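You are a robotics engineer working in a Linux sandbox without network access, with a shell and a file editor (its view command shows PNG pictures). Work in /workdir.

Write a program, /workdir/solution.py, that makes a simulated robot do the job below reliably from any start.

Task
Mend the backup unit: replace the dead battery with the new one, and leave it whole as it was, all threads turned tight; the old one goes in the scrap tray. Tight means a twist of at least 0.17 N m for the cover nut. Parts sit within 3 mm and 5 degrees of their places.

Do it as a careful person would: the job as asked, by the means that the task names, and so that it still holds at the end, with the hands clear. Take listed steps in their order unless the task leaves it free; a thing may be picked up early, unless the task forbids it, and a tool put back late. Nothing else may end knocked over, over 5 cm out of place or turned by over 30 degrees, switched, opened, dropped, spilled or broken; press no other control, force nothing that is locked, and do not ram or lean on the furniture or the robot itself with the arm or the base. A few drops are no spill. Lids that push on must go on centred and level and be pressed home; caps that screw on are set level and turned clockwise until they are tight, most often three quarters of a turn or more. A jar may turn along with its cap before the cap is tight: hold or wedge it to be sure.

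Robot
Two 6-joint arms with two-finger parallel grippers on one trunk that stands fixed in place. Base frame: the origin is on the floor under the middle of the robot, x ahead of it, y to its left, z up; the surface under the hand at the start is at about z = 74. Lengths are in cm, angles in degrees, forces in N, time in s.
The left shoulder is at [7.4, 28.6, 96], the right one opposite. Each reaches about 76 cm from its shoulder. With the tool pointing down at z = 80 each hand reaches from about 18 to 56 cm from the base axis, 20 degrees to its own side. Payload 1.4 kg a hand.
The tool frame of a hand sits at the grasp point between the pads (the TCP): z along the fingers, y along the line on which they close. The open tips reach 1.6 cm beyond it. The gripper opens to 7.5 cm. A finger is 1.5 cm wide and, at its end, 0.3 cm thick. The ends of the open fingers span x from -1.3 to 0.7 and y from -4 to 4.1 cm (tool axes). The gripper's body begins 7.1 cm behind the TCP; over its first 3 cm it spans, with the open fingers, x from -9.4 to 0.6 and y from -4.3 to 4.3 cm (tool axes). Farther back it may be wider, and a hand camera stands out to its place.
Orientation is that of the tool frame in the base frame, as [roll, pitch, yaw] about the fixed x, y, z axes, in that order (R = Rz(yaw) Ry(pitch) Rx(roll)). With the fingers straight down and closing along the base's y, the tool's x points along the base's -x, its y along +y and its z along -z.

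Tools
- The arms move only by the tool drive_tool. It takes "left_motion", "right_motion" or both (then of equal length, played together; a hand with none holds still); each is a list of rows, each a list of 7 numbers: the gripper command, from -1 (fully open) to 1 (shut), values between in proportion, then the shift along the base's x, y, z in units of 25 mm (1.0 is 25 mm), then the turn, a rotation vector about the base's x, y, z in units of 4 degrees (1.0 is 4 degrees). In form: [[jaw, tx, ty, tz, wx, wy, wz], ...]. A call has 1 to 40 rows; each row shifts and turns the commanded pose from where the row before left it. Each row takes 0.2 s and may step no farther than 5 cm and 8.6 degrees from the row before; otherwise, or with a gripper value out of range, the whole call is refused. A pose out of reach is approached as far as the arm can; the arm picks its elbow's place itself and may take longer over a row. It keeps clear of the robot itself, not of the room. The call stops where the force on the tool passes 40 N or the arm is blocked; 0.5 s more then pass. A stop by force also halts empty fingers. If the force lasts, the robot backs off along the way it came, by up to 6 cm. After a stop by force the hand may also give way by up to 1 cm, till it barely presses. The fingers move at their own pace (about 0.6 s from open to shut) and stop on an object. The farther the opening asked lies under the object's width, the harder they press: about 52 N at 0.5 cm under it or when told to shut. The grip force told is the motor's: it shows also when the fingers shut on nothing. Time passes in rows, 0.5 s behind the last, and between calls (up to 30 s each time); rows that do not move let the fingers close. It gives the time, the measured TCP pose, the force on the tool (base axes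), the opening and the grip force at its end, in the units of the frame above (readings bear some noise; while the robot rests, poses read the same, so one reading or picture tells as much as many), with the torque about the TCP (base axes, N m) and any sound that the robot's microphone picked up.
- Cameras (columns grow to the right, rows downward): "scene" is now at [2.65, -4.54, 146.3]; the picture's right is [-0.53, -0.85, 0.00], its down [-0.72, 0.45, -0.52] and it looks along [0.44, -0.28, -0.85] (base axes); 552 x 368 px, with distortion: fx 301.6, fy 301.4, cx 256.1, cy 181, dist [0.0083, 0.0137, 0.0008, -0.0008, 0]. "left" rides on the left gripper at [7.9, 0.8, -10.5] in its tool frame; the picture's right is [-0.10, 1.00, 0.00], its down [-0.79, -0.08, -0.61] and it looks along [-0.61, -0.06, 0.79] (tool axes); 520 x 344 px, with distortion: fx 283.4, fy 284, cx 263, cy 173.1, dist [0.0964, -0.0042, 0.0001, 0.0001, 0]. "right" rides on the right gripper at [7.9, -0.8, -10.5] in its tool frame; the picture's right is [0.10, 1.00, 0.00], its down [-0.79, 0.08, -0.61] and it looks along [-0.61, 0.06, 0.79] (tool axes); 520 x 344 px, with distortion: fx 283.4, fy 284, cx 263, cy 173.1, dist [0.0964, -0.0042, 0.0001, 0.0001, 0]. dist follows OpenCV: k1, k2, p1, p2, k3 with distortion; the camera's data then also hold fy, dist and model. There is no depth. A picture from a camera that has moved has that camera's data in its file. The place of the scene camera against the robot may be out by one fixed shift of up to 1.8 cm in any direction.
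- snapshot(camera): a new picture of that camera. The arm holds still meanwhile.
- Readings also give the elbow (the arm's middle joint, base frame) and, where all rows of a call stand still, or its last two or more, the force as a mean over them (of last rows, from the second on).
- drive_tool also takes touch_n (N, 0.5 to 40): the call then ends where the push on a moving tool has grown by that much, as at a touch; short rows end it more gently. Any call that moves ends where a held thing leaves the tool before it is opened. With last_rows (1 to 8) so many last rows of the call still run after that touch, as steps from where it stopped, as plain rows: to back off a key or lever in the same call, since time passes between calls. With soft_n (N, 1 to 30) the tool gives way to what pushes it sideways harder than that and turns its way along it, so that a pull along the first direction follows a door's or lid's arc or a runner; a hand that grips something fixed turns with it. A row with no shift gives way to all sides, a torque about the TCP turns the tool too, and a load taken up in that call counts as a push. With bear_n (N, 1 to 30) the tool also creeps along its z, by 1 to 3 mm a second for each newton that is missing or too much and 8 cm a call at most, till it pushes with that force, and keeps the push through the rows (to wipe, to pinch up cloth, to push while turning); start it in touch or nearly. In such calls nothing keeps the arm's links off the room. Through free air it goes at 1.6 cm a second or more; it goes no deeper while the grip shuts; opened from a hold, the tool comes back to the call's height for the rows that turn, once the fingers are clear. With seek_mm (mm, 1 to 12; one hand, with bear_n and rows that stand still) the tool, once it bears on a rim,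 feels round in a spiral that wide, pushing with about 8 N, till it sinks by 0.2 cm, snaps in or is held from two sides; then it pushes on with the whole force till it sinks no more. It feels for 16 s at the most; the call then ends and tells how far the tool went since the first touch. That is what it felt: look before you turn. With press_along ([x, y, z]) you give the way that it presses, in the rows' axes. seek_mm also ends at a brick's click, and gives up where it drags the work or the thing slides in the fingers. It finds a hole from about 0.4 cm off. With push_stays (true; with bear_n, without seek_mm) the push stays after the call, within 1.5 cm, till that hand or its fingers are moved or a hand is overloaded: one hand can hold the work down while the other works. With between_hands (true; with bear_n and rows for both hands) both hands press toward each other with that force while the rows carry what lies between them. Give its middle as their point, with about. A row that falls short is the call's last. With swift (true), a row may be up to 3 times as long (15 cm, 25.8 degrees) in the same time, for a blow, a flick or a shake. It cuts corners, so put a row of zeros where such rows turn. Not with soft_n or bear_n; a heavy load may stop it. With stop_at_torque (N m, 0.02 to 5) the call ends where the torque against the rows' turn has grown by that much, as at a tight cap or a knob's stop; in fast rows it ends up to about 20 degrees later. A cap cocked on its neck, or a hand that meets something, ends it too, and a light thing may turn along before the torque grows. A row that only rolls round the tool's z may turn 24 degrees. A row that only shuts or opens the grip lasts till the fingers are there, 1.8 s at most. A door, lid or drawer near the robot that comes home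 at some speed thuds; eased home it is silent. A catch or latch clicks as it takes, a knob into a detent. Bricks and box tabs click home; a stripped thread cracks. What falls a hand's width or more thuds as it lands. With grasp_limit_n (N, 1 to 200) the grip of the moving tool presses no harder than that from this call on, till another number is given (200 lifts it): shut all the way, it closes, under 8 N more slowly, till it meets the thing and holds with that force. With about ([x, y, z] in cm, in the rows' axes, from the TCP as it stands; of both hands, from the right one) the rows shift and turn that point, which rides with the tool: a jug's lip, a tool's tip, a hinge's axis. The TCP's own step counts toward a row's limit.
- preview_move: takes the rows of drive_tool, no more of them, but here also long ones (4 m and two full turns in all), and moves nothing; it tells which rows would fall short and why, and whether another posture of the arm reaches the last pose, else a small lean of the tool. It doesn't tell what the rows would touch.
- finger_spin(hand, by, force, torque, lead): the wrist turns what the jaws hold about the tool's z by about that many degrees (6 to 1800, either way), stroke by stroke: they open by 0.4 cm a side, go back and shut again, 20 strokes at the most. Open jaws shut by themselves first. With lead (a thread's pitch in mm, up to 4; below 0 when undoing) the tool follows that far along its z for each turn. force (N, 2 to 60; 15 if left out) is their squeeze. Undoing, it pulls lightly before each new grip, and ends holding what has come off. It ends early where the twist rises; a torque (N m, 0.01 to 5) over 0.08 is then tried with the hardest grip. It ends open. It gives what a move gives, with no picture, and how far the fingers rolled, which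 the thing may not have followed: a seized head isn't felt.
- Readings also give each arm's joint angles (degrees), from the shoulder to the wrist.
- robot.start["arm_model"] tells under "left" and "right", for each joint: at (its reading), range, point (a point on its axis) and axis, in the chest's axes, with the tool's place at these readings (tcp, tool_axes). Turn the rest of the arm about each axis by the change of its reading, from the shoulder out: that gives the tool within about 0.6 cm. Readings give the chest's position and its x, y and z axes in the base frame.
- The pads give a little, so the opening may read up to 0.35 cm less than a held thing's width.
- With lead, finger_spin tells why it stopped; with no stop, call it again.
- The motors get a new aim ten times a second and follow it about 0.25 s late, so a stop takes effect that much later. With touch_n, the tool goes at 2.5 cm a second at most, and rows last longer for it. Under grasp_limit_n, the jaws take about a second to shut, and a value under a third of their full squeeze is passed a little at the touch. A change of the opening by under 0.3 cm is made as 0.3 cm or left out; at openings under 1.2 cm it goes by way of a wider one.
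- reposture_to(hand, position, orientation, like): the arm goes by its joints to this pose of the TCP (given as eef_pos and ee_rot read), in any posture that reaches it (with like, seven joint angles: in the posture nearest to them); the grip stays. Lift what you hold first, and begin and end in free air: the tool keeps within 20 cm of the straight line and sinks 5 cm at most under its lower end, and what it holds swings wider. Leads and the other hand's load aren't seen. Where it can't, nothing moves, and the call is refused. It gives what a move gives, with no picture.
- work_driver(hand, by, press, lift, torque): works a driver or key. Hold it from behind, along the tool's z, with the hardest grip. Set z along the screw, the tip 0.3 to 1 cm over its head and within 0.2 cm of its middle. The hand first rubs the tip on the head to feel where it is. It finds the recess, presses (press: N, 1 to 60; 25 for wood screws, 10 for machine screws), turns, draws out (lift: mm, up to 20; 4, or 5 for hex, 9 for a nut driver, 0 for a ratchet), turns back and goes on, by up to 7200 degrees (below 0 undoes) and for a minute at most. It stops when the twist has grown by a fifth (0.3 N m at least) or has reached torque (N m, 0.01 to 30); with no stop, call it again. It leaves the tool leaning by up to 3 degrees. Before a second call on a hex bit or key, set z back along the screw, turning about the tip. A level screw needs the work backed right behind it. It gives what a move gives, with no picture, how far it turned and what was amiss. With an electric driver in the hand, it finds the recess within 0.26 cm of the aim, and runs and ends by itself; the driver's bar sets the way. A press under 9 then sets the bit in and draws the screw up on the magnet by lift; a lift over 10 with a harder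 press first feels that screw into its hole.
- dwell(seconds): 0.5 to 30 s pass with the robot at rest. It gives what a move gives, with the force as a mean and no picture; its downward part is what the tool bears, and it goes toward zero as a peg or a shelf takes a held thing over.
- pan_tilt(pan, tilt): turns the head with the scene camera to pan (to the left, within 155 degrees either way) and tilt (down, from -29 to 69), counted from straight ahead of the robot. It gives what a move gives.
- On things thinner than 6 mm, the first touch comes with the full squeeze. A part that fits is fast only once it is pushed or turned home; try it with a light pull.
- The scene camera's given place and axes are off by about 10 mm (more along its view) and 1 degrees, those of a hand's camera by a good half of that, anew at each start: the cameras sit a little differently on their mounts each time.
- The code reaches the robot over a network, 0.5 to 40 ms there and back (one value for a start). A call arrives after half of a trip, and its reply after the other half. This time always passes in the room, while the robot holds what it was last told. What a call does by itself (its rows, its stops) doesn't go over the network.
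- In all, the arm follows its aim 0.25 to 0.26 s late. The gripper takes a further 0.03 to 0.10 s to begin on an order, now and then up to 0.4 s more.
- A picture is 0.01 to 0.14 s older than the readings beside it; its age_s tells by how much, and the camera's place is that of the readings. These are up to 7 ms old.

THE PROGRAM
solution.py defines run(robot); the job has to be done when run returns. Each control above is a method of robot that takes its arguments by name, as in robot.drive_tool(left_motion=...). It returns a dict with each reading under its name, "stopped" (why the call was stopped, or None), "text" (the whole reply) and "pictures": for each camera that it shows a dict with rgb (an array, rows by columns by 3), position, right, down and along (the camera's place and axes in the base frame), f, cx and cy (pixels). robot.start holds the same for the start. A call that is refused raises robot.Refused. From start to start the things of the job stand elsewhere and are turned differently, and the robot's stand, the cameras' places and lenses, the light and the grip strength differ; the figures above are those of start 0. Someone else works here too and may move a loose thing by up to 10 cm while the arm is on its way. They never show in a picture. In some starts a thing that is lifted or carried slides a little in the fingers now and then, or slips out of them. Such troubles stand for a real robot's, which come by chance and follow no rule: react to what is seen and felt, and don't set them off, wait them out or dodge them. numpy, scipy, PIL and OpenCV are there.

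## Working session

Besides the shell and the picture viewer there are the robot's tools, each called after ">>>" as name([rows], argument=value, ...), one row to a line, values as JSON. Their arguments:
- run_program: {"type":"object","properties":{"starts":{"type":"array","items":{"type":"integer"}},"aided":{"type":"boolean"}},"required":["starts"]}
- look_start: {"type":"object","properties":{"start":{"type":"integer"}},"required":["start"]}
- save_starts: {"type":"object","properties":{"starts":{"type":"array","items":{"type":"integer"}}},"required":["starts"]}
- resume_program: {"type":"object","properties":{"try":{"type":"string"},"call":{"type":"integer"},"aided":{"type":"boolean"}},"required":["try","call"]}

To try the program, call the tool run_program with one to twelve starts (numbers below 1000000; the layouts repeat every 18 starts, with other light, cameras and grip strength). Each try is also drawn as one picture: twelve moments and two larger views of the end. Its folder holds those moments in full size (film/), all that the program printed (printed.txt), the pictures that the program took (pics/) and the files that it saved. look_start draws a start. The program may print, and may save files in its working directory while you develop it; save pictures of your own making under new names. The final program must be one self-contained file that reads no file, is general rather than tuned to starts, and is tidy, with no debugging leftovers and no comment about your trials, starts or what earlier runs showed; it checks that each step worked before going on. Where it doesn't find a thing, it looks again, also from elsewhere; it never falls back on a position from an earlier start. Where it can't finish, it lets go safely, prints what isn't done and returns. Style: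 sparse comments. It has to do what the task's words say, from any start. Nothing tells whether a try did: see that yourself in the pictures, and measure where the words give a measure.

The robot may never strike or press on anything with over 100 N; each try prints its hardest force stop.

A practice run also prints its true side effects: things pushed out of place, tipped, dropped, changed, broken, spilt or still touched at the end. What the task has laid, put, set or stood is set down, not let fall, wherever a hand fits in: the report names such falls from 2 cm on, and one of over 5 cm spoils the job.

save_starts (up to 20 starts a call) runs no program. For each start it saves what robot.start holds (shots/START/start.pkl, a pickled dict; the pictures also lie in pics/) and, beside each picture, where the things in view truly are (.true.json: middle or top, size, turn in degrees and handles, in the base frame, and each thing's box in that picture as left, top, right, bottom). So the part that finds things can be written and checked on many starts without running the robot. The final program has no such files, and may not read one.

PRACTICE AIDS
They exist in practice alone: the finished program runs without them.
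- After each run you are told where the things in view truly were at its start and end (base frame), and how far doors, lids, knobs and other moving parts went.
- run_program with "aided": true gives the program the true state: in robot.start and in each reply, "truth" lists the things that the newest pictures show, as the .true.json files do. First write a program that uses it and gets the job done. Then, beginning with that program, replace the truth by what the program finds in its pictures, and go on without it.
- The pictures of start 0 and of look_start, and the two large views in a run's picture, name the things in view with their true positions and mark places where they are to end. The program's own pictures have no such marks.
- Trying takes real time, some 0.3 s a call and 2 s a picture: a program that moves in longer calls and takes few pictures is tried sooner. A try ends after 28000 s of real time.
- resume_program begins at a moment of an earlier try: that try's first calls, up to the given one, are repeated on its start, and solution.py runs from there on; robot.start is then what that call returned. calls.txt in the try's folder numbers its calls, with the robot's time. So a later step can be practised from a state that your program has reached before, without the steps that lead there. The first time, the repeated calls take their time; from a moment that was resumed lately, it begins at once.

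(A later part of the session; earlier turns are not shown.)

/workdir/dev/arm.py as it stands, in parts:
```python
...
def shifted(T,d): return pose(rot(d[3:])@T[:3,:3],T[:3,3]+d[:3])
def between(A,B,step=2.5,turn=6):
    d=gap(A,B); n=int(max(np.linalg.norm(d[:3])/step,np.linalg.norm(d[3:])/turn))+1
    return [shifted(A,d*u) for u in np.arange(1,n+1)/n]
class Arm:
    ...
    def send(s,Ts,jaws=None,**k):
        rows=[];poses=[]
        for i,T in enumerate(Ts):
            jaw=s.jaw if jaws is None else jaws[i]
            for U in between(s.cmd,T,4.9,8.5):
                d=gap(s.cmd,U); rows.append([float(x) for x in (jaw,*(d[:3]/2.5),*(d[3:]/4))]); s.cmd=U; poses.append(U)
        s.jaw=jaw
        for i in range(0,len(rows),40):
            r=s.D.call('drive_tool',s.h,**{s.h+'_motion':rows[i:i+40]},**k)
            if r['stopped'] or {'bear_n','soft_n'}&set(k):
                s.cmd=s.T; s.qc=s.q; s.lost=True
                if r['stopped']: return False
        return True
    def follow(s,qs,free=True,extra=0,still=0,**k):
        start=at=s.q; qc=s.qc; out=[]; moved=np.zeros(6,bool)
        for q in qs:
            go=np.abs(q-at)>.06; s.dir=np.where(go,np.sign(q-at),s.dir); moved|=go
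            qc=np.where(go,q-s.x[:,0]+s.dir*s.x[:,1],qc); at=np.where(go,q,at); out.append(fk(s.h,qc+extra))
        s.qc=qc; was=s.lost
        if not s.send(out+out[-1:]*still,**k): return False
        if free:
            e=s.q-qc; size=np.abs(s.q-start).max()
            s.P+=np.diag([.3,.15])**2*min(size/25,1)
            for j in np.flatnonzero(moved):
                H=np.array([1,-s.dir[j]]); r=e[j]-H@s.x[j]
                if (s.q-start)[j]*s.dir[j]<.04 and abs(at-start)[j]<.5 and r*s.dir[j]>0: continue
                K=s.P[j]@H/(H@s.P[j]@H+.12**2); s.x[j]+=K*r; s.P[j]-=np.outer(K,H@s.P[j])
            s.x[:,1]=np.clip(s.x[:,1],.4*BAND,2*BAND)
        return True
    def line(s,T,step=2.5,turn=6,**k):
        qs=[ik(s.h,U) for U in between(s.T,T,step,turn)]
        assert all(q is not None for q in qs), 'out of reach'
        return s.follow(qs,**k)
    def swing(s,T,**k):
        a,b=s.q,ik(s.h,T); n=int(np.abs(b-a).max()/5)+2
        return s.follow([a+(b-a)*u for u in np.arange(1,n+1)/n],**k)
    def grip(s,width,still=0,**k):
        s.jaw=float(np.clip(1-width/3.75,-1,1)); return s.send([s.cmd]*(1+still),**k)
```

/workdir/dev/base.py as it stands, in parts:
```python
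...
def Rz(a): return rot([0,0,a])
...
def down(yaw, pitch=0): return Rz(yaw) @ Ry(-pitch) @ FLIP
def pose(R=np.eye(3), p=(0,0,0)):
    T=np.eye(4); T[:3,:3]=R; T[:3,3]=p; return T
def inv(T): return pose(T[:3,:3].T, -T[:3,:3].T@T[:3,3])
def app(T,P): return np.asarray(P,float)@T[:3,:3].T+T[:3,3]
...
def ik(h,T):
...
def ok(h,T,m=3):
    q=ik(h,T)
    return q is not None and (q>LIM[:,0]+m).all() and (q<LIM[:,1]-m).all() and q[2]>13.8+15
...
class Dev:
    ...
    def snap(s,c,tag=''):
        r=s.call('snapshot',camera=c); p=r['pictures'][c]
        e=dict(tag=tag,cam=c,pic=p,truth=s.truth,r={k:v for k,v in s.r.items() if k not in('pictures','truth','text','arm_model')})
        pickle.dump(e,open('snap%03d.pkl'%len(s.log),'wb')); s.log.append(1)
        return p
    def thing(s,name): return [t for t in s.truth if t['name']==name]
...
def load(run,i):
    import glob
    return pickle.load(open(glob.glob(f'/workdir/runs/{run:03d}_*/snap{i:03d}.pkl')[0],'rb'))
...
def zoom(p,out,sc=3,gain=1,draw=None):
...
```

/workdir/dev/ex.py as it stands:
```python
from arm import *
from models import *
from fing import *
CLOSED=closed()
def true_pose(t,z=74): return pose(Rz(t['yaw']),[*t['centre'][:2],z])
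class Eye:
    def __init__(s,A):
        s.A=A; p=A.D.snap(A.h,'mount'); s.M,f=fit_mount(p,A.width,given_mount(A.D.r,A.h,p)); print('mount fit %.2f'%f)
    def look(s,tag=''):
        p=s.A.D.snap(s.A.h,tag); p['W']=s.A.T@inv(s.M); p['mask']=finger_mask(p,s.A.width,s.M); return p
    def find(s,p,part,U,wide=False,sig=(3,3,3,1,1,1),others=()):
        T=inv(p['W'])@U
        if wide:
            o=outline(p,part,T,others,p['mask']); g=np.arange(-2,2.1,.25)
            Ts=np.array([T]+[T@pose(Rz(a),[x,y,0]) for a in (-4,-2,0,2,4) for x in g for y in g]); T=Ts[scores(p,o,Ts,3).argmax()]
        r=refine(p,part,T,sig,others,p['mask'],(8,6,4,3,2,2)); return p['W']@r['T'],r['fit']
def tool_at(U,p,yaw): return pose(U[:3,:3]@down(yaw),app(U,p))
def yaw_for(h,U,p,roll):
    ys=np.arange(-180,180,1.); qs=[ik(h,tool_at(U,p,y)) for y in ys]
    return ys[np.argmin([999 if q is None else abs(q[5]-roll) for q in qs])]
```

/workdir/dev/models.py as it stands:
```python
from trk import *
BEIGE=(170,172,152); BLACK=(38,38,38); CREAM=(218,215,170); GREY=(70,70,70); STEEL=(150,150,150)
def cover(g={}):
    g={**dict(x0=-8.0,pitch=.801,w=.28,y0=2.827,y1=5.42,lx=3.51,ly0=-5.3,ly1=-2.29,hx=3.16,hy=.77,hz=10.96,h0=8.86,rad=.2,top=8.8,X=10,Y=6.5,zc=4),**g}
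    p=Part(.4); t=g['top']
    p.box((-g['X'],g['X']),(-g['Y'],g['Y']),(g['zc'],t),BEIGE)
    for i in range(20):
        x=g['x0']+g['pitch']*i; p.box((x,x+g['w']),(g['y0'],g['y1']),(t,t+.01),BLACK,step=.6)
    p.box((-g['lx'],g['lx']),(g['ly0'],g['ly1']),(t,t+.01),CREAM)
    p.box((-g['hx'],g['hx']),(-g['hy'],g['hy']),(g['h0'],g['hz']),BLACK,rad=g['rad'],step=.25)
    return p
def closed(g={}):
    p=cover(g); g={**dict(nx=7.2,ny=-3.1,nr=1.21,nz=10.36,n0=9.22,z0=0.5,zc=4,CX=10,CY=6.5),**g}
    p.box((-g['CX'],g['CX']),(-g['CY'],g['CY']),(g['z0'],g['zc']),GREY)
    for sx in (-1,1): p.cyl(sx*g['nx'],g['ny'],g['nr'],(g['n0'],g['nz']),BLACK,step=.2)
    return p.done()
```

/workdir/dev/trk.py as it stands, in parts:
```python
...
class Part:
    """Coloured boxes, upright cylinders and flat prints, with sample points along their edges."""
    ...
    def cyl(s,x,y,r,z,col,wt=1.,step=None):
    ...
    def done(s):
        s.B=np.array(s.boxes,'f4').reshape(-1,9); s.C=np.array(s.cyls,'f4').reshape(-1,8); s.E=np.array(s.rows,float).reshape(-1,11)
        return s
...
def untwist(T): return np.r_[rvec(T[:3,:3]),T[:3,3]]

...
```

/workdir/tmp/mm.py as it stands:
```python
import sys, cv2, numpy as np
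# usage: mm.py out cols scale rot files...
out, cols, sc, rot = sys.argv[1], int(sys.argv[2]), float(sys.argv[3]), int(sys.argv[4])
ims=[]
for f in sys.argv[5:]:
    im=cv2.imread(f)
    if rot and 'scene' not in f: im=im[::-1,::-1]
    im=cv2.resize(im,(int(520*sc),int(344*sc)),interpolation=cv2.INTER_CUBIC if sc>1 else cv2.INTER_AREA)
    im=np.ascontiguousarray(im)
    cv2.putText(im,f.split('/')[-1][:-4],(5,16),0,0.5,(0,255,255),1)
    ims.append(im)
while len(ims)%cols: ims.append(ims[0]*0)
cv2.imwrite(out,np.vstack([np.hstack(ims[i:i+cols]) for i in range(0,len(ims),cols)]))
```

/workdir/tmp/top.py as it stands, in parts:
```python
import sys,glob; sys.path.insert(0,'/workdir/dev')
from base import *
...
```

View /workdir/tmp/a.png

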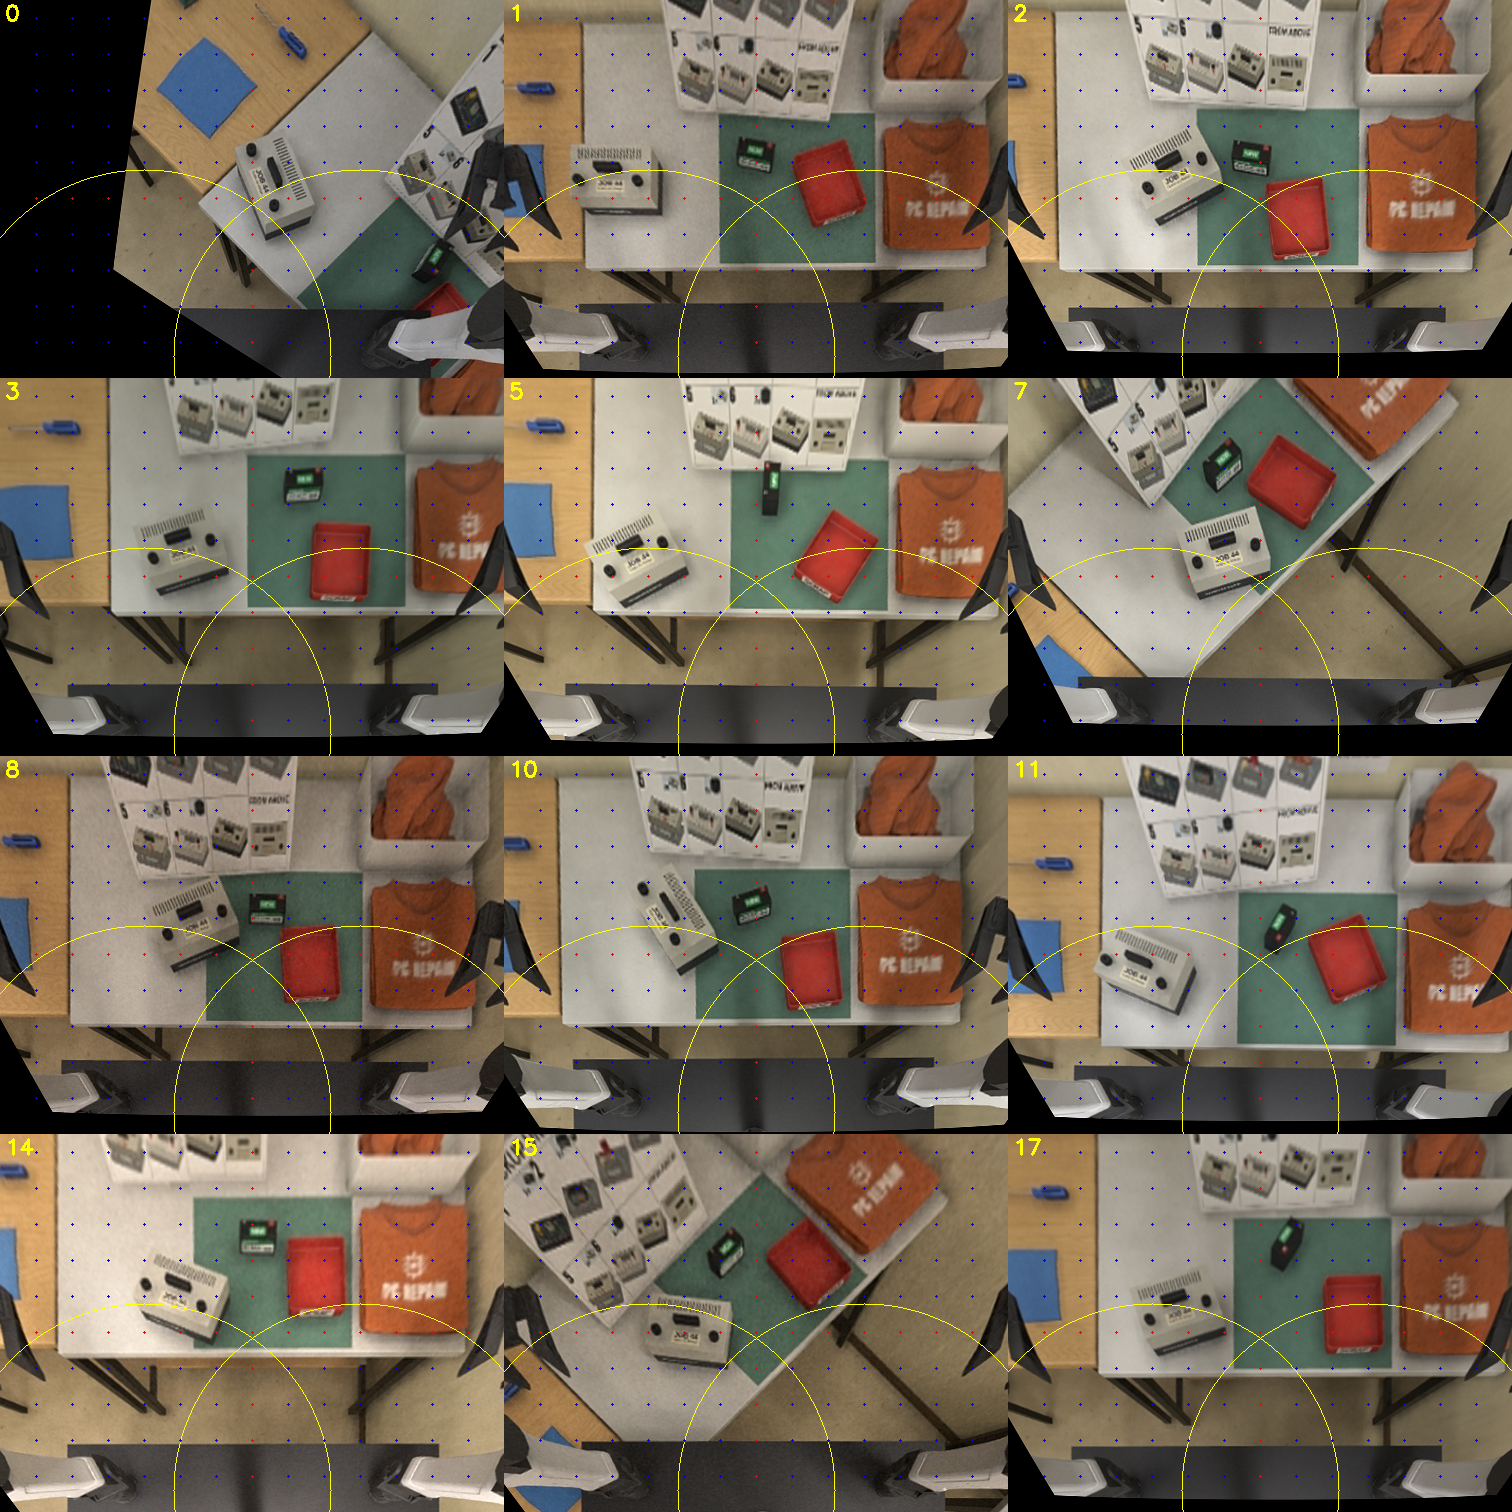

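```bash
cd /workdir; python - <<'E'
import re
s=open('dev/arm.py').read()
s=s.replace("for U in between(s.cmd,T,4.9,8.5):","for U in between(s.cmd,T,*((14,25.5) if k.get('swift') else (4.9,8.5))):")
s=s.replace("def follow(s,qs,free=True,extra=0,still=0,**k):","def follow(s,qs,free=True,extra=0,still=0,first=None,**k):")
s=s.replace("        if not s.send(out+out[-1:]*still,**k): return False","        if first is not None: s.jaw=float(np.clip(1-first/3.75,-1,1)); out.insert(0,s.cmd)\n        if not s.send(out+out[-1:]*still,**k): return False")
open('dev/arm.py','w').write(s)
E
cat >> dev/ex.py <<'E'
COVER=cover().done(); up=np.array([0,0,1.])
def unscrew(A,E,U,sx):
    D=A.D; h=A.h; n=np.array([7.2*sx,-3.1,10.85]); y0=yaw_for(h,U,n,-105)
    A.grip(4.2); A.swing(tool_at(U,n+5*up,y0)); U,f=E.find(E.look(),CLOSED,U,True)
    A.line(tool_at(U,n+1.5*up,y0)); U,f=E.find(E.look(),COVER,U); A.line(tool_at(U,n,y0))
    for k in range(14):
        A.line(tool_at(U,n,y0)); a=app(inv(U),A.T[:3,3])
        A.follow([ik(h,tool_at(U,[*n[:2],a[2]+.7],y0+x)) for x in np.linspace(0,210,19)[1:]],free=False,first=0,swift=True,grasp_limit_n=30)
        c=app(inv(U),A.T[:3,3]); print(k,D.r['clock'],a,c,A.width,A.F,D.r['stopped'])
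        if c[2]-a[2]>.45 and k>5: break
        n[2]+=.047
        A.follow([ik(h,tool_at(U,n,y0+x)) for x in np.linspace(210,0,11)[1:]],first=4.2,swift=True)
    A.line(tool_at(U,n+5*up,y0+210),free=False); V,f=E.find(E.look('up'),COVER,U); print(untwist(inv(U)@V),f)
    return U
E
cat > solution.py <<'E'
import sys; sys.path.insert(0,'/workdir/dev')
from ex import *
def run(robot):
    D=Dev(robot,False); h='left'; A=Arm(D,h); U=true_pose(D.thing('backup unit case')[0]); A.grip(4.2); E=Eye(A); t0=time.time()
    for sx,p in ((1,[55,22]),(-1,[54,17])):
        U=unscrew(A,E,U,sx); print(time.time()-t0)
        A.swing(pose(down(0),[*p,88])); A.line(pose(down(0),[*p,77.5])); E.look('park'); A.line(pose(down(0),[*p,75.9]),free=False); A.grip(4.2)
        A.line(pose(down(0),[*p,79])); E.look('parked'); A.line(pose(down(0),[*p,88])); A.swing(pose(down(0),[42,28,92]))
    n=np.array([0,0,10.85]); y=0
    A.swing(tool_at(U,n+4*up,y)); U,f=E.find(E.look(),COVER,U); A.line(tool_at(U,n+1.5*up,y)); A.line(tool_at(U,n,y));A.line(tool_at(U,n,y)); A.grip(0,grasp_limit_n=200)
    for z in (0,.5,1,2,3,4,5,6,7,8,10):
        A.line(tool_at(U,n+z*up,y),free=z>1); print(z,app(inv(U),A.T[:3,3]),A.F,A.M,A.width)
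        if z in (0,2,4,6,10): E.look('lift')
    D.snap('scene')
    T=pose(down(-90),[43,11,95]); A.line(T); A.line(shifted(T,np.r_[0,0,-13.5,0,0,0])); E.look(); A.line(shifted(T,np.r_[0,0,-14.6,0,0,0]),free=False); print(A.T[:3,3],A.F); A.grip(4.2); A.line(T)
    print(time.time()-t0); D.snap('scene')
    for p,yaw,pit in (([0,-2,16],0,0),([3,-2,14],0,0),([0,-3,16],-60,0),([0,-3,16],60,0),([0,0,16],110,0),([-5,-3,13],60,10),([0,-8,14],90,20),([0,4,16],90,-20),([6,0,13],0,-10),([-7,0,13],0,20),([0,-3,12],90,0),([0,-3,12],130,0),([0,-3,16],180,0),([0,0,16],-90,0)):
        T=pose(U[:3,:3]@down(yaw,pit),app(U,p))
        if ok(h,T): A.swing(T); E.look('inside')
        else: print('no',p,yaw)
E
```

```text
(no output)
```

>>> run_program(starts=[4], aided=true)

```text
start 4: the program crashed; ended at 109 s after 42 calls; force stops 0; side effects: ups nut1 is still touched; picture: runs/012_start4/film.png
truly, at the start (base frame, cm): backup unit case middle [41.5, 34.4, 78.9], turned -62.0 degrees; new battery middle [56.4, 0.7, 76.8], turned -168.0 degrees; backup unit cover middle [41.5, 34.4, 81.5], turned -62.0 degrees; cover nut middle [35.4, 39.4, 83.6], turned -62.0 degrees; cover nut middle [42.0, 26.6, 83.6], turned -62.0 degrees; scrap tray top [40.5, -16.5, 74.4], turned -88.0 degrees; scrap tray middle [40.5, -16.5, 75.7], turned -88.0 degrees; folded orange t-shirt middle [50.7, -47.7, 76.9], turned -89.0 degrees; folded orange t-shirt middle [52.5, -48.4, 74.9], turned -91.0 degrees
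truly, at the end (base frame, cm): backup unit case middle [41.5, 34.4, 78.9], turned -62.0 degrees; new battery middle [56.4, 0.7, 76.8], turned -168.0 degrees; backup unit cover middle [41.5, 34.4, 81.5], turned -62.0 degrees; cover nut middle [35.4, 39.4, 83.6], turned -62.0 degrees; cover nut middle [42.3, 26.5, 89.0], turned 82.0 degrees; scrap tray top [40.5, -16.5, 74.4], turned -88.0 degrees; scrap tray middle [40.5, -16.5, 75.7], turned -88.0 degrees; folded orange t-shirt middle [50.7, -47.7, 76.9], turned -89.0 degrees; folded orange t-shirt middle [52.5, -48.4, 74.9], turned -91.0 degrees; backup unit leaflet middle [78.5, -0.3, 87.3], turned -107.0 degrees
mount fit 0.89
0 14.5 [ 7.19 -3.3  10.75] [ 7.12 -3.07 10.91] 2.24 [10.6  0.  -2.5] None
1 24.4 [ 7.25 -3.12 10.93] [ 7.13 -3.04 10.92] 2.27 [ 7.2 -0.1 -2.9] None
2 33.8 [ 7.22 -3.1  10.94] [ 7.17 -3.1  10.99] 2.17 [ 1.5 -0.6 -0.6] None
3 42.6 [ 7.23 -3.12 10.95] [ 7.13 -3.05 10.98] 2.27 [ 8.5 -1.2 -0.6] None
4 52.1 [ 7.23 -3.13 11.13] [ 7.13 -3.02 11.13] 2.27 [ 7.8  0.5 -3.8] None
5 61.5 [ 7.21 -3.04 11.05] [ 7.23 -3.1  11.01] 2.17 [ 9.7  0.6 -4.1] None
6 70.8 [ 7.14 -3.16 11.16] [ 7.09 -3.07 11.16] 2.27 [ 5.5  0.2 -3.5] None
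7 80.5 [ 7.07 -3.1  11.22] [ 7.14 -3.09 11.15] 2.27 [ 4.8 -0.2 -2.7] None
8 89.9 [ 7.18 -3.05 11.29] [ 7.12 -3.06 11.34] 2.17 [ 0.8 -0.6 -2.7] None
9 99.0 [ 7.15 -3.01 11.35] [ 7.18 -3.08 11.41] 2.27 [ 6.  -0.4  0. ] None
10 108.2 [ 7.17 -3.11 11.38] [ 7.32 -3.07 12.03] 2.27 [8.6 0.9 0. ] None
[-0.24 -0.04  0.29 -0.22  0.02 -0.08] 0.8889112014814624
100.71414065361023
Traceback (most recent call last):
  File "solution.py", line 7, in run
    A.swing(pose(down(0),[*p,88])); A.line(pose(down(0),[*p,77.5])); E.look('park'); A.line(pose(down(0),[*p,75.9]),free=False); A.grip(4.2)
    ~~~~~~~^^^^^^^^^^^^^^^^^^^^^^^
  File "/workdir/dev/arm.py", line 58, in swing
    a,b=s.q,ik(s.h,T); n=int(np.abs(b-a).max()/5)+2
                                    ~^~
TypeError: unsupported operand type(s) for -: 'NoneType' and 'float'
```

```bash
cd /workdir; head -16 runs/012_start4/printed.txt
```

```text
mount fit 0.89
0 14.5 [ 7.19 -3.3  10.75] [ 7.12 -3.07 10.91] 2.24 [10.6  0.  -2.5] None
1 24.4 [ 7.25 -3.12 10.93] [ 7.13 -3.04 10.92] 2.27 [ 7.2 -0.1 -2.9] None
2 33.8 [ 7.22 -3.1  10.94] [ 7.17 -3.1  10.99] 2.17 [ 1.5 -0.6 -0.6] None
3 42.6 [ 7.23 -3.12 10.95] [ 7.13 -3.05 10.98] 2.27 [ 8.5 -1.2 -0.6] None
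4 52.1 [ 7.23 -3.13 11.13] [ 7.13 -3.02 11.13] 2.27 [ 7.8  0.5 -3.8] None
5 61.5 [ 7.21 -3.04 11.05] [ 7.23 -3.1  11.01] 2.17 [ 9.7  0.6 -4.1] None
6 70.8 [ 7.14 -3.16 11.16] [ 7.09 -3.07 11.16] 2.27 [ 5.5  0.2 -3.5] None
7 80.5 [ 7.07 -3.1  11.22] [ 7.14 -3.09 11.15] 2.27 [ 4.8 -0.2 -2.7] None
8 89.9 [ 7.18 -3.05 11.29] [ 7.12 -3.06 11.34] 2.17 [ 0.8 -0.6 -2.7] None
9 99.0 [ 7.15 -3.01 11.35] [ 7.18 -3.08 11.41] 2.27 [ 6.  -0.4  0. ] None
10 108.2 [ 7.17 -3.11 11.38] [ 7.32 -3.07 12.03] 2.27 [8.6 0.9 0. ] None
[-0.24 -0.04  0.29 -0.22  0.02 -0.08] 0.8889112014814624
100.71414065361023
Traceback (most recent call last):
```

```bash
cd /workdir; cat >> dev/ex.py <<'E'
def lean(h,T,m=3):
    d=T[:2,3]-[6,30*SG[h]]; ax=np.array([d[1],-d[0],0])/np.linalg.norm(d)
    for a in range(0,70):
        U=pose(rot(ax*a)@T[:3,:3],T[:3,3])
        if ok(h,U,m): return U
E
cat > solution.py <<'E'
import sys; sys.path.insert(0,'/workdir/dev')
from ex import *
def run(robot):
    D=Dev(robot,False); h='left'; A=Arm(D,h); U=true_pose(D.thing('backup unit case')[0]); E=Eye(A); t0=time.time()
    for sx,p in ((1,[52,20]),(-1,[51,15])):
        if sx<0: U=unscrew(A,E,U,sx); print(time.time()-t0)
        A.swing(lean(h,pose(down(0),[*p,88]))); A.swing(pose(down(0),[*p,77.5])); E.look('park'); A.line(pose(down(0),[*p,75.9]),free=False); A.grip(4.2)
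        A.line(pose(down(0),[*p,79])); E.look('parked'); A.swing(lean(h,pose(down(0),[*p,88]))); A.swing(pose(down(0),[42,28,92]))
    n=np.array([0,0,10.85]); y=0
    A.swing(tool_at(U,n+4*up,y)); U,f=E.find(E.look(),COVER,U); A.line(tool_at(U,n+1.5*up,y)); A.line(tool_at(U,n,y));A.line(tool_at(U,n,y)); A.grip(0,grasp_limit_n=200)
    for z in (0,.5,1,2,3,4,5,6,7,8,10):
        A.line(tool_at(U,n+z*up,y),free=z>1); print(z,app(inv(U),A.T[:3,3]),A.F,A.M,A.width)
        if z in (0,2,4,6,10): E.look('lift')
    D.snap('scene')
    T=pose(down(-90),[40,9,93]); A.line(T); A.line(shifted(T,np.r_[0,0,-11.5,0,0,0])); E.look(); A.line(shifted(T,np.r_[0,0,-12.6,0,0,0]),free=False); print(A.T[:3,3],A.F); A.grip(4.2); A.line(T)
    print(time.time()-t0); D.snap('scene')
    for p,yaw,pit in (([0,-2,16],0,0),([3,-2,14],0,0),([0,-3,16],-60,0),([0,-3,16],60,0),([0,0,16],110,0),([-5,-3,13],60,10),([0,-8,14],90,20),([0,4,16],90,-20),([6,0,13],0,-10),([-7,0,13],0,20),([0,-3,12],90,0),([0,-3,12],130,0),([0,-3,16],180,0),([0,0,16],-90,0)):
        T=pose(U[:3,:3]@down(yaw,pit),app(U,p))
        if ok(h,T): A.swing(T); E.look('inside')
        else: print('no',p,yaw)
E
tail -3 runs/012_start4/calls.txt
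```

```text
40 108.2 s drive_tool
41 109.2 s drive_tool
42 109.2 s snapshot
```

>>> resume_program(try="012_start4", call=42, aided=true)

```text
start 4: the program ran to its end; ended at 300 s after 111 calls; force stops 0; side effects: none; picture: runs/013_start4/film.png
truly, at the start (base frame, cm): backup unit case middle [41.5, 34.4, 78.9], turned -62.0 degrees; new battery middle [56.4, 0.7, 76.8], turned -168.0 degrees; backup unit cover middle [41.5, 34.4, 81.5], turned -62.0 degrees; cover nut middle [35.4, 39.4, 83.6], turned -62.0 degrees; cover nut middle [42.0, 26.6, 83.6], turned -62.0 degrees; scrap tray top [40.5, -16.5, 74.4], turned -88.0 degrees; scrap tray middle [40.5, -16.5, 75.7], turned -88.0 degrees; folded orange t-shirt middle [50.7, -47.7, 76.9], turned -89.0 degrees; folded orange t-shirt middle [52.5, -48.4, 74.9], turned -91.0 degrees
truly, at the end (base frame, cm): backup unit case middle [41.4, 34.4, 78.9], turned -62.0 degrees; new battery middle [56.4, 0.7, 76.8], turned -168.0 degrees; clamp bar middle [38.7, 33.0, 81.2], turned -62.0 degrees; backup unit cover middle [40.0, 9.0, 77.5], turned -90.0 degrees; contact bridge middle [42.3, 34.9, 80.2], turned -62.0 degrees; cover nut middle [51.0, 15.4, 74.8], turned -37.0 degrees; cover nut middle [51.9, 20.3, 74.8], turned -10.0 degrees; dead battery middle [39.5, 33.4, 77.6], turned -62.0 degrees; scrap tray top [40.5, -16.5, 74.4], turned -88.0 degrees; scrap tray middle [40.5, -16.5, 75.7], turned -88.0 degrees; folded orange t-shirt middle [50.7, -47.7, 76.9], turned -89.0 degrees; folded orange t-shirt middle [52.5, -48.4, 74.9], turned -91.0 degrees; screen cloth middle [53.2, 70.2, 74.3], its own corners [[43.7, 59.5, 74.3], [63.4, 60.6, 74.3], [62.3, 80.4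, 74.3], [42.6, 79.3, 74.3]], 100% lying open
mount fit 0.87
0 137.3 [-7.2  -3.07 11.03] [-7.18 -3.18 11.08] 2.17 [ 5.4  2.3 -1.1] None
1 146.8 [-7.18 -3.11 10.85] [-7.15 -3.21 10.78] 2.27 [ 3.4  0.6 -3.1] None
2 156.0 [-7.12 -3.28 10.85] [-7.14 -3.16 10.83] 2.27 [ 8.1  3.2 -5.5] None
3 165.3 [-7.31 -3.25 10.94] [-7.03 -3.17 10.98] 2.17 [ 8.5  3.8 -4.9] None
4 174.6 [-7.21 -3.17 10.91] [-7.05 -3.24 10.87] 2.27 [10.   2.5 -6.6] None
5 183.8 [-7.2  -3.18 10.95] [-7.16 -3.22 10.89] 2.31 [ 4.8  1.9 -5.9] None
6 193.4 [-7.05 -3.23 11.04] [-7.17 -3.17 11.02] 2.17 [ 9.9  3.  -5.4] None
7 202.6 [-7.26 -3.18 11.29] [-7.01 -3.2  11.27] 2.31 [ 7.4  3.1 -3.6] None
8 212.1 [-7.24 -3.06 11.24] [-7.01 -3.23 11.22] 2.27 [ 1.2 -1.8 -5.8] None
9 221.4 [-7.2  -3.31 11.16] [-7.11 -3.21 11.13] 2.17 [ 8.5  3.2 -2.6] None
10 230.9 [-7.14 -3.22 11.3 ] [-7.02 -3.16 12.05] 2.27 [ 5.3  2.4 -0.8] None
[-0.52  0.38  0.03 -0.05 -0.21 -0.17] 0.9619243231637136
109.3135633468628
0 [-0.14 -0.09 10.74] [-9.5  0.2  1. ] [-0.11 -0.25 -0.15] 1.57
0.5 [-0.01 -0.25 10.93] [-3.6  0.  -2.2] [ 0.09 -0.09  0.01] 1.57
1 [ 0.04 -0.14 11.45] [ 1.   0.6 -3.7] [ 0.   -0.02  0.03] 1.57
2 [-0.06 -0.13 12.46] [-5.8  0.9 -3.6] [-0.03 -0.1  -0.03] 1.57
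3 [ 0.03 -0.07 13.59] [-1.2  0.1 -4.8] [-0.06 -0.06 -0.06] 1.57
4 [ 0.05 -0.08 14.73] [-2.3  0.9 -5.2] [-0.06 -0.11 -0.03] 1.57
5 [ 0.07  0.02 15.76] [ 1.2  1.  -4.8] [-0.03 -0.09 -0.04] 1.57
6 [-0.01  0.08 16.9 ] [ 4.8  0.3 -3.7] [-0.03  0.01  0.01] 1.57
7 [ 0.01 -0.07 17.73] [-1.   1.3 -5.9] [-0.03 -0.14 -0.05] 1.57
8 [ 0.01  0.06 18.76] [ 5.3  0.  -3.7] [ 0.04 -0.02  0.06] 1.57
10 [ 0.14  0.05 20.87] [ 2.2 -0.3 -4. ] [ 0.05 -0.06  0.01] 1.57
[40.1   9.05 80.96] [ 0.9 -1.5  4.3]
143.2713804244995
no [0, -3, 16] -60
no [0, 4, 16] 90
no [0, 0, 16] -90
```

```bash
cd /workdir/runs/013_start4/pics; ls *left.png | tr '\n' ' '; python /workdir/tmp/mm.py /workdir/tmp/a.png 3 1 1 $(ls *left.png | tail -11) $(ls *scene.png | tail -1)
```

```text
055_left.png 056_left.png 060_left.png 064_left.png 070_left.png 073_left.png 117_left.png 121_left.png 125_left.png 129_left.png 136_left.png 140_left.png 143_left.png 146_left.png 150_left.png 154_left.png 160_left.png 162_left.png 164_left.png 166_left.png 168_left.png 171_left.png 173_left.png 175_left.png 177_left.png 179_left.png 182_left.png 
```

View /workdir/tmp/a.png

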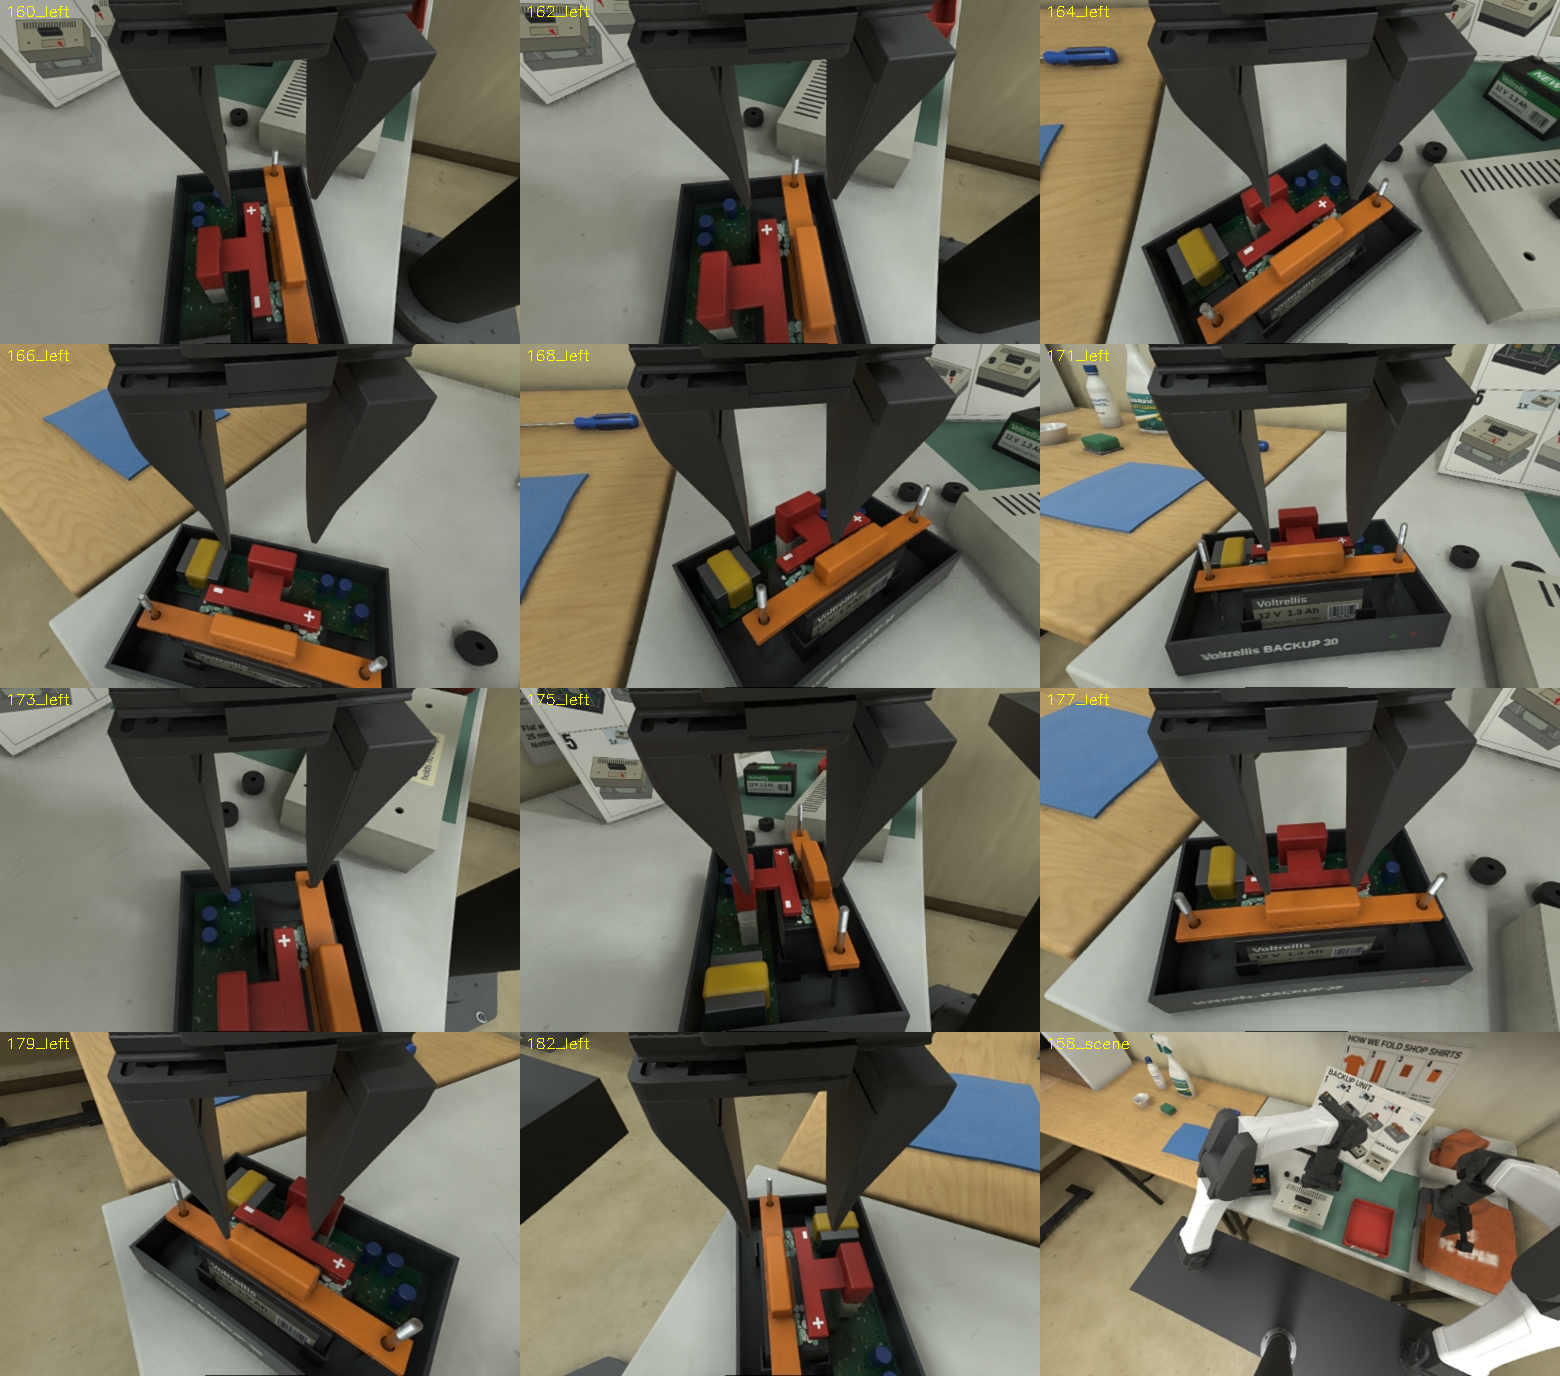

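```bash
cd /workdir; python - <<'E'
import sys; sys.path.insert(0,'/workdir/dev')
from base import *
e=load(13,27)
U=pose(Rz(-62),[41.45,34.4,74])
for t in e['truth']:
    if 'centre' in t: print({k:v for k,v in t.items() if k!='box'},app(inv(U),t['centre']))
ims=[]
for i,box in ((23,(140,20,420,170)),(24,(110,0,400,150)),(26,(80,0,400,220)),(27,(60,20,400,220))):
    e=load(13,i); im=zoom(e['pic'],None,3,1.6) ; im=cv2.resize((255*(e['pic']['rgb'][::-1,::-1,::-1]/255.)**.6).astype('u1')[130:344,110:460],None,fx=2.5,fy=2.5,interpolation=cv2.INTER_CUBIC); ims.append(im)
cv2.imwrite('tmp/a.png',np.vstack([np.hstack(ims[:2]),np.hstack(ims[2:])]))
E
ls runs/013_start4/*.pkl | wc -l; tail -2 runs/013_start4/calls.txt
```

```text
{'name': 'backup unit case', 'centre': [41.4, 34.4, 78.9], 'size': [20.0, 13.0, 9.9], 'yaw': -62.0, 'tilt': 0, 'foot_top_z': [74.0, 83.9]} [-0.02 -0.04  4.9 ]
{'name': 'new battery', 'centre': [56.4, 0.7, 76.8], 'size': [9.7, 4.3, 5.6], 'yaw': -168.0, 'tilt': 0, 'foot_top_z': [74.0, 79.6]} [36.77 -2.62  2.8 ]
{'name': 'clamp bar', 'centre': [38.7, 33.0, 81.2], 'size': [16.4, 1.8, 2.4], 'yaw': -62.0, 'tilt': 0, 'foot_top_z': [80.0, 82.4]} [-0.05 -3.09  7.2 ]
{'name': 'backup unit cover', 'centre': [40.0, 9.0, 77.5], 'size': [20.0, 13.0, 7.0], 'yaw': -90.0, 'tilt': 0, 'foot_top_z': [74.0, 81.0]} [ 21.75 -13.2    3.5 ]
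{'name': 'contact bridge', 'centre': [42.3, 34.9, 80.2], 'size': [8.4, 4.8, 4.0], 'yaw': -62.0, 'tilt': 0, 'foot_top_z': [78.2, 82.2]} [-0.04  0.99  6.2 ]
{'name': 'cover nut', 'centre': [51.0, 15.4, 74.8], 'size': [2.4, 2.4, 1.6], 'yaw': -37.0, 'tilt': 0, 'foot_top_z': [74.0, 75.6]} [21.26 -0.49  0.8 ]
{'name': 'cover nut', 'centre': [51.9, 20.3, 74.8], 'size': [2.4, 2.4, 1.6], 'yaw': -10.0, 'tilt': 0, 'foot_top_z': [74.0, 75.6]} [17.36  2.61  0.8 ]
{'name': 'dead battery', 'centre': [39.5, 33.4, 77.6], 'size': [9.7, 4.3, 5.6], 'yaw': -62.0, 'tilt': 0, 'foot_top_z': [74.8, 80.4]} [-0.03 -2.19  3.6 ]
{'name': 'scrap tray', 'centre': [40.5, -16.5, 75.7], 'size': [15.0, 19.0, 3.5], 'yaw': -88.0, 'tilt': 0, 'foot_top_z': [74.0, 77.5]} [ 44.5  -24.73   1.7 ]
{'name': 'folded orange t-shirt', 'centre': [50.7, -47.7, 76.9], 'size': [28.6, 37.2, 2.0], 'yaw': -89.0, 'tilt': 0, 'foot_top_z': [76.0, 77.9]} [ 76.83 -30.38   2.9 ]
{'name': 'folded orange t-shirt', 'centre': [52.5, -48.4, 74.9], 'size': [28.6, 37.2, 2.0], 'yaw': -91.0, 'tilt': 0, 'foot_top_z': [73.6, 76.2]} [ 78.3  -29.12   0.9 ]
{'name': 'screen cloth', 'centre': [53.2, 70.2, 74.3], 'corners': [[62.3, 80.4, 74.3], [42.6, 79.3, 74.3], [43.7, 59.5, 74.3], [63.4, 60.6, 74.3]], 'top_z': 74.4, 'own_corners': [[43.7, 59.5, 74.3], [63.4, 60.6, 74.3], [62.3, 80.4, 74.3], [42.6, 79.3, 74.3]], 'lies_open': 1.0} [-26.09  27.18   0.3 ]
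28
152 299.7 s drive_tool
153 299.7 s snapshot
```

View /workdir/tmp/a.png

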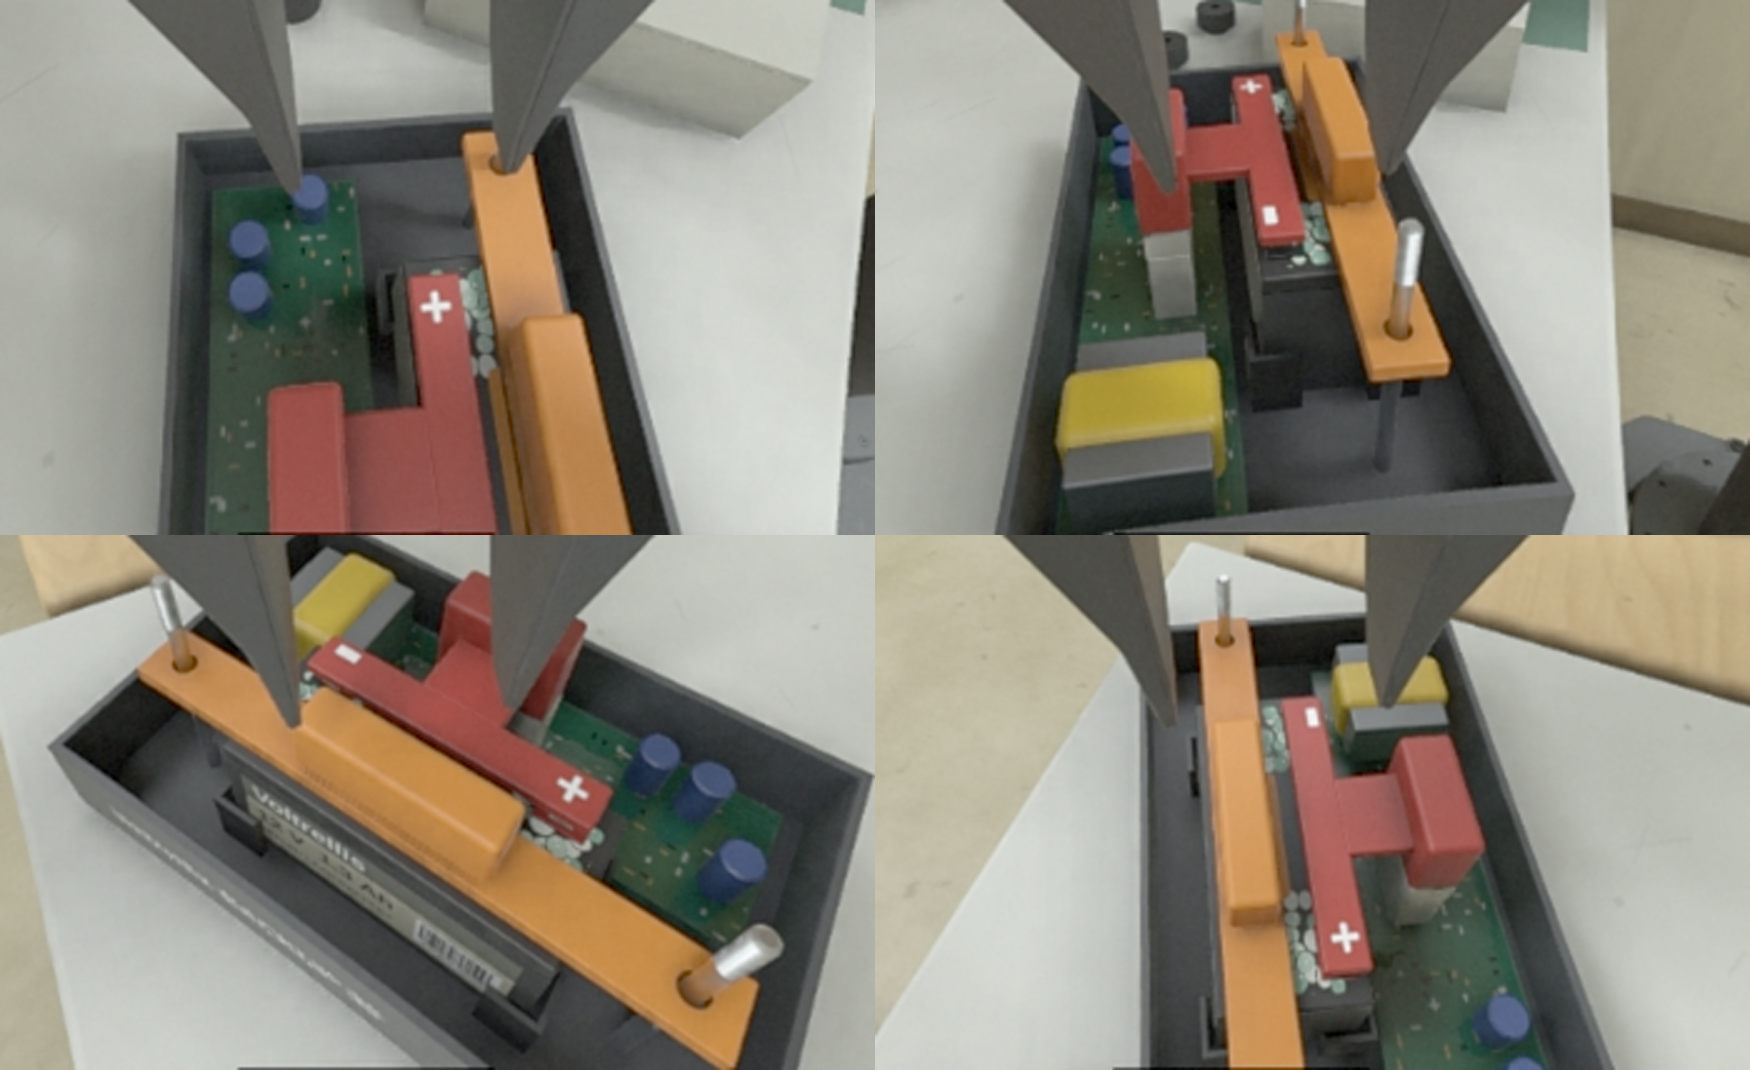

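```bash
cd /workdir; cat >> dev/models.py <<'E'
ORANGE=(200,115,40); RED=(150,40,40); DARK=(45,45,48); WHITE=(190,190,185); YELLOW=(175,150,25); BLUE=(45,55,105); PCB=(25,55,35)
def case0(g={}):
    g={**dict(X=10,Y=6.5,w=.3,z0=.5,zc=4,sx=7.2,sy=-3.1,sr=.25,sz=9.9),**g}; p=Part(.4); X,Y,w=g['X'],g['Y'],g['w']; z=(g['z0'],g['zc'])
    for s in (-1,1):
        p.box((-X,X),sorted((s*Y,s*(Y-w))),z,GREY); p.box(sorted((s*X,s*(X-w))),(-Y,Y),z,GREY)
        p.cyl(s*g['sx'],g['sy'],g['sr'],(6.4,g['sz']),STEEL,wt=.5)
    p.box((-X,X),(-Y,Y),(.5,.8),DARK,wt=0)
    return p
E
cat > solution.py <<'E'
import sys; sys.path.insert(0,'/workdir/dev')
from ex import *
CASE=case0().done()
def run(robot):
    D=Dev(robot,False); h='left'; A=Arm(D,h); U=pose(Rz(-62.2),[41.5,34.5,74.06]); E=Eye(A)
    def views(tag):
        for p,yaw,pit in (([3,-2,13],0,0),([0,0,15],60,0),([0,0,15],110,0),([-5,-1,12],60,10),([0,-6,13],90,20),([-6,0,12],0,10),([0,0,11.5],90,0),([0,-1,11.5],130,0),([0,0,14],180,0)):
            T=pose(U[:3,:3]@down(yaw,pit),app(U,p))
            if ok(h,T): A.swing(T); E.look(tag)
    def take(n,y,w,lift):
        nonlocal U
        n=np.array(n,float); A.grip(w); A.swing(tool_at(U,[*n[:2],13],y)); V,f=E.find(E.look(),CASE,U); print(f,untwist(inv(U)@V))
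        A.line(tool_at(U,n+2*up,y)); A.line(tool_at(U,n,y));A.line(tool_at(U,n,y)); E.look('pre'); A.grip(0,grasp_limit_n=200)
        for z in lift:
            A.line(tool_at(U,n+z*up,y),free=False); print(z,app(inv(U),A.T[:3,3]),A.F,A.M,A.width,D.r['stopped'],[l for l in D.r['text'].split('\n') if 'sound' in l])
            if z in (0,2,6): E.look('lift')
    def put(p,yaw,z,w):
        T=pose(down(yaw),[*p,91]); A.swing(T); E.look('carry'); A.line(pose(down(yaw),[*p,z+1.5])); A.line(pose(down(yaw),[*p,z-.6]),free=False); print(A.T[:3,3],A.F); A.grip(w); A.line(pose(down(yaw),[*p,z+3]),free=False); E.look('put')
        A.line(pose(down(yaw),[*p,z+7])); E.look('put'); A.swing(pose(down(yaw+60),[*p,z+7])); E.look('put'); A.swing(pose(down(yaw+100,20),[p[0]-2,p[1]-2,z+5])); E.look('put'); A.swing(pose(down(yaw+60),[*p,91]))
    take([0,-3.1,8.6],0,3,(0,.5,1,2,3,4,6,8))
    put([33.5,22],-90,76.6,3.5) if 0 else put([50,43],-90,76.6,3.5)
    views('nobar')
    take([0,2.65,8.0],90,5,(0,1,2,3,4,5,6,7,8))
    put([52,30],0,77.8,5)
    views('nobridge')
    take([0,-2.2,5.2],0,6.5,(0,1,2,3,4,5,6,8,10,11))
    print([t for t in D.truth if t['name'] in('clamp bar','contact bridge','dead battery')])
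    A.swing(pose(down(-90),[32,12,92])); A.swing(pose(down(-90),[34,-2,92])); A.swing(lean(h,pose(down(-90),[37,-12,86]))); E.look('tray'); D.snap('scene')
    A.line(shifted(A.T,np.r_[0,0,-5,0,0,0]));A.line(shifted(A.T,np.r_[0,0,-2.5,0,0,0]),free=False); A.grip(6.5); A.swing(pose(down(-90),[34,-2,92])); A.swing(pose(down(-30),[36,28,92]))
    views('empty')
E
```

```text
(no output)
```

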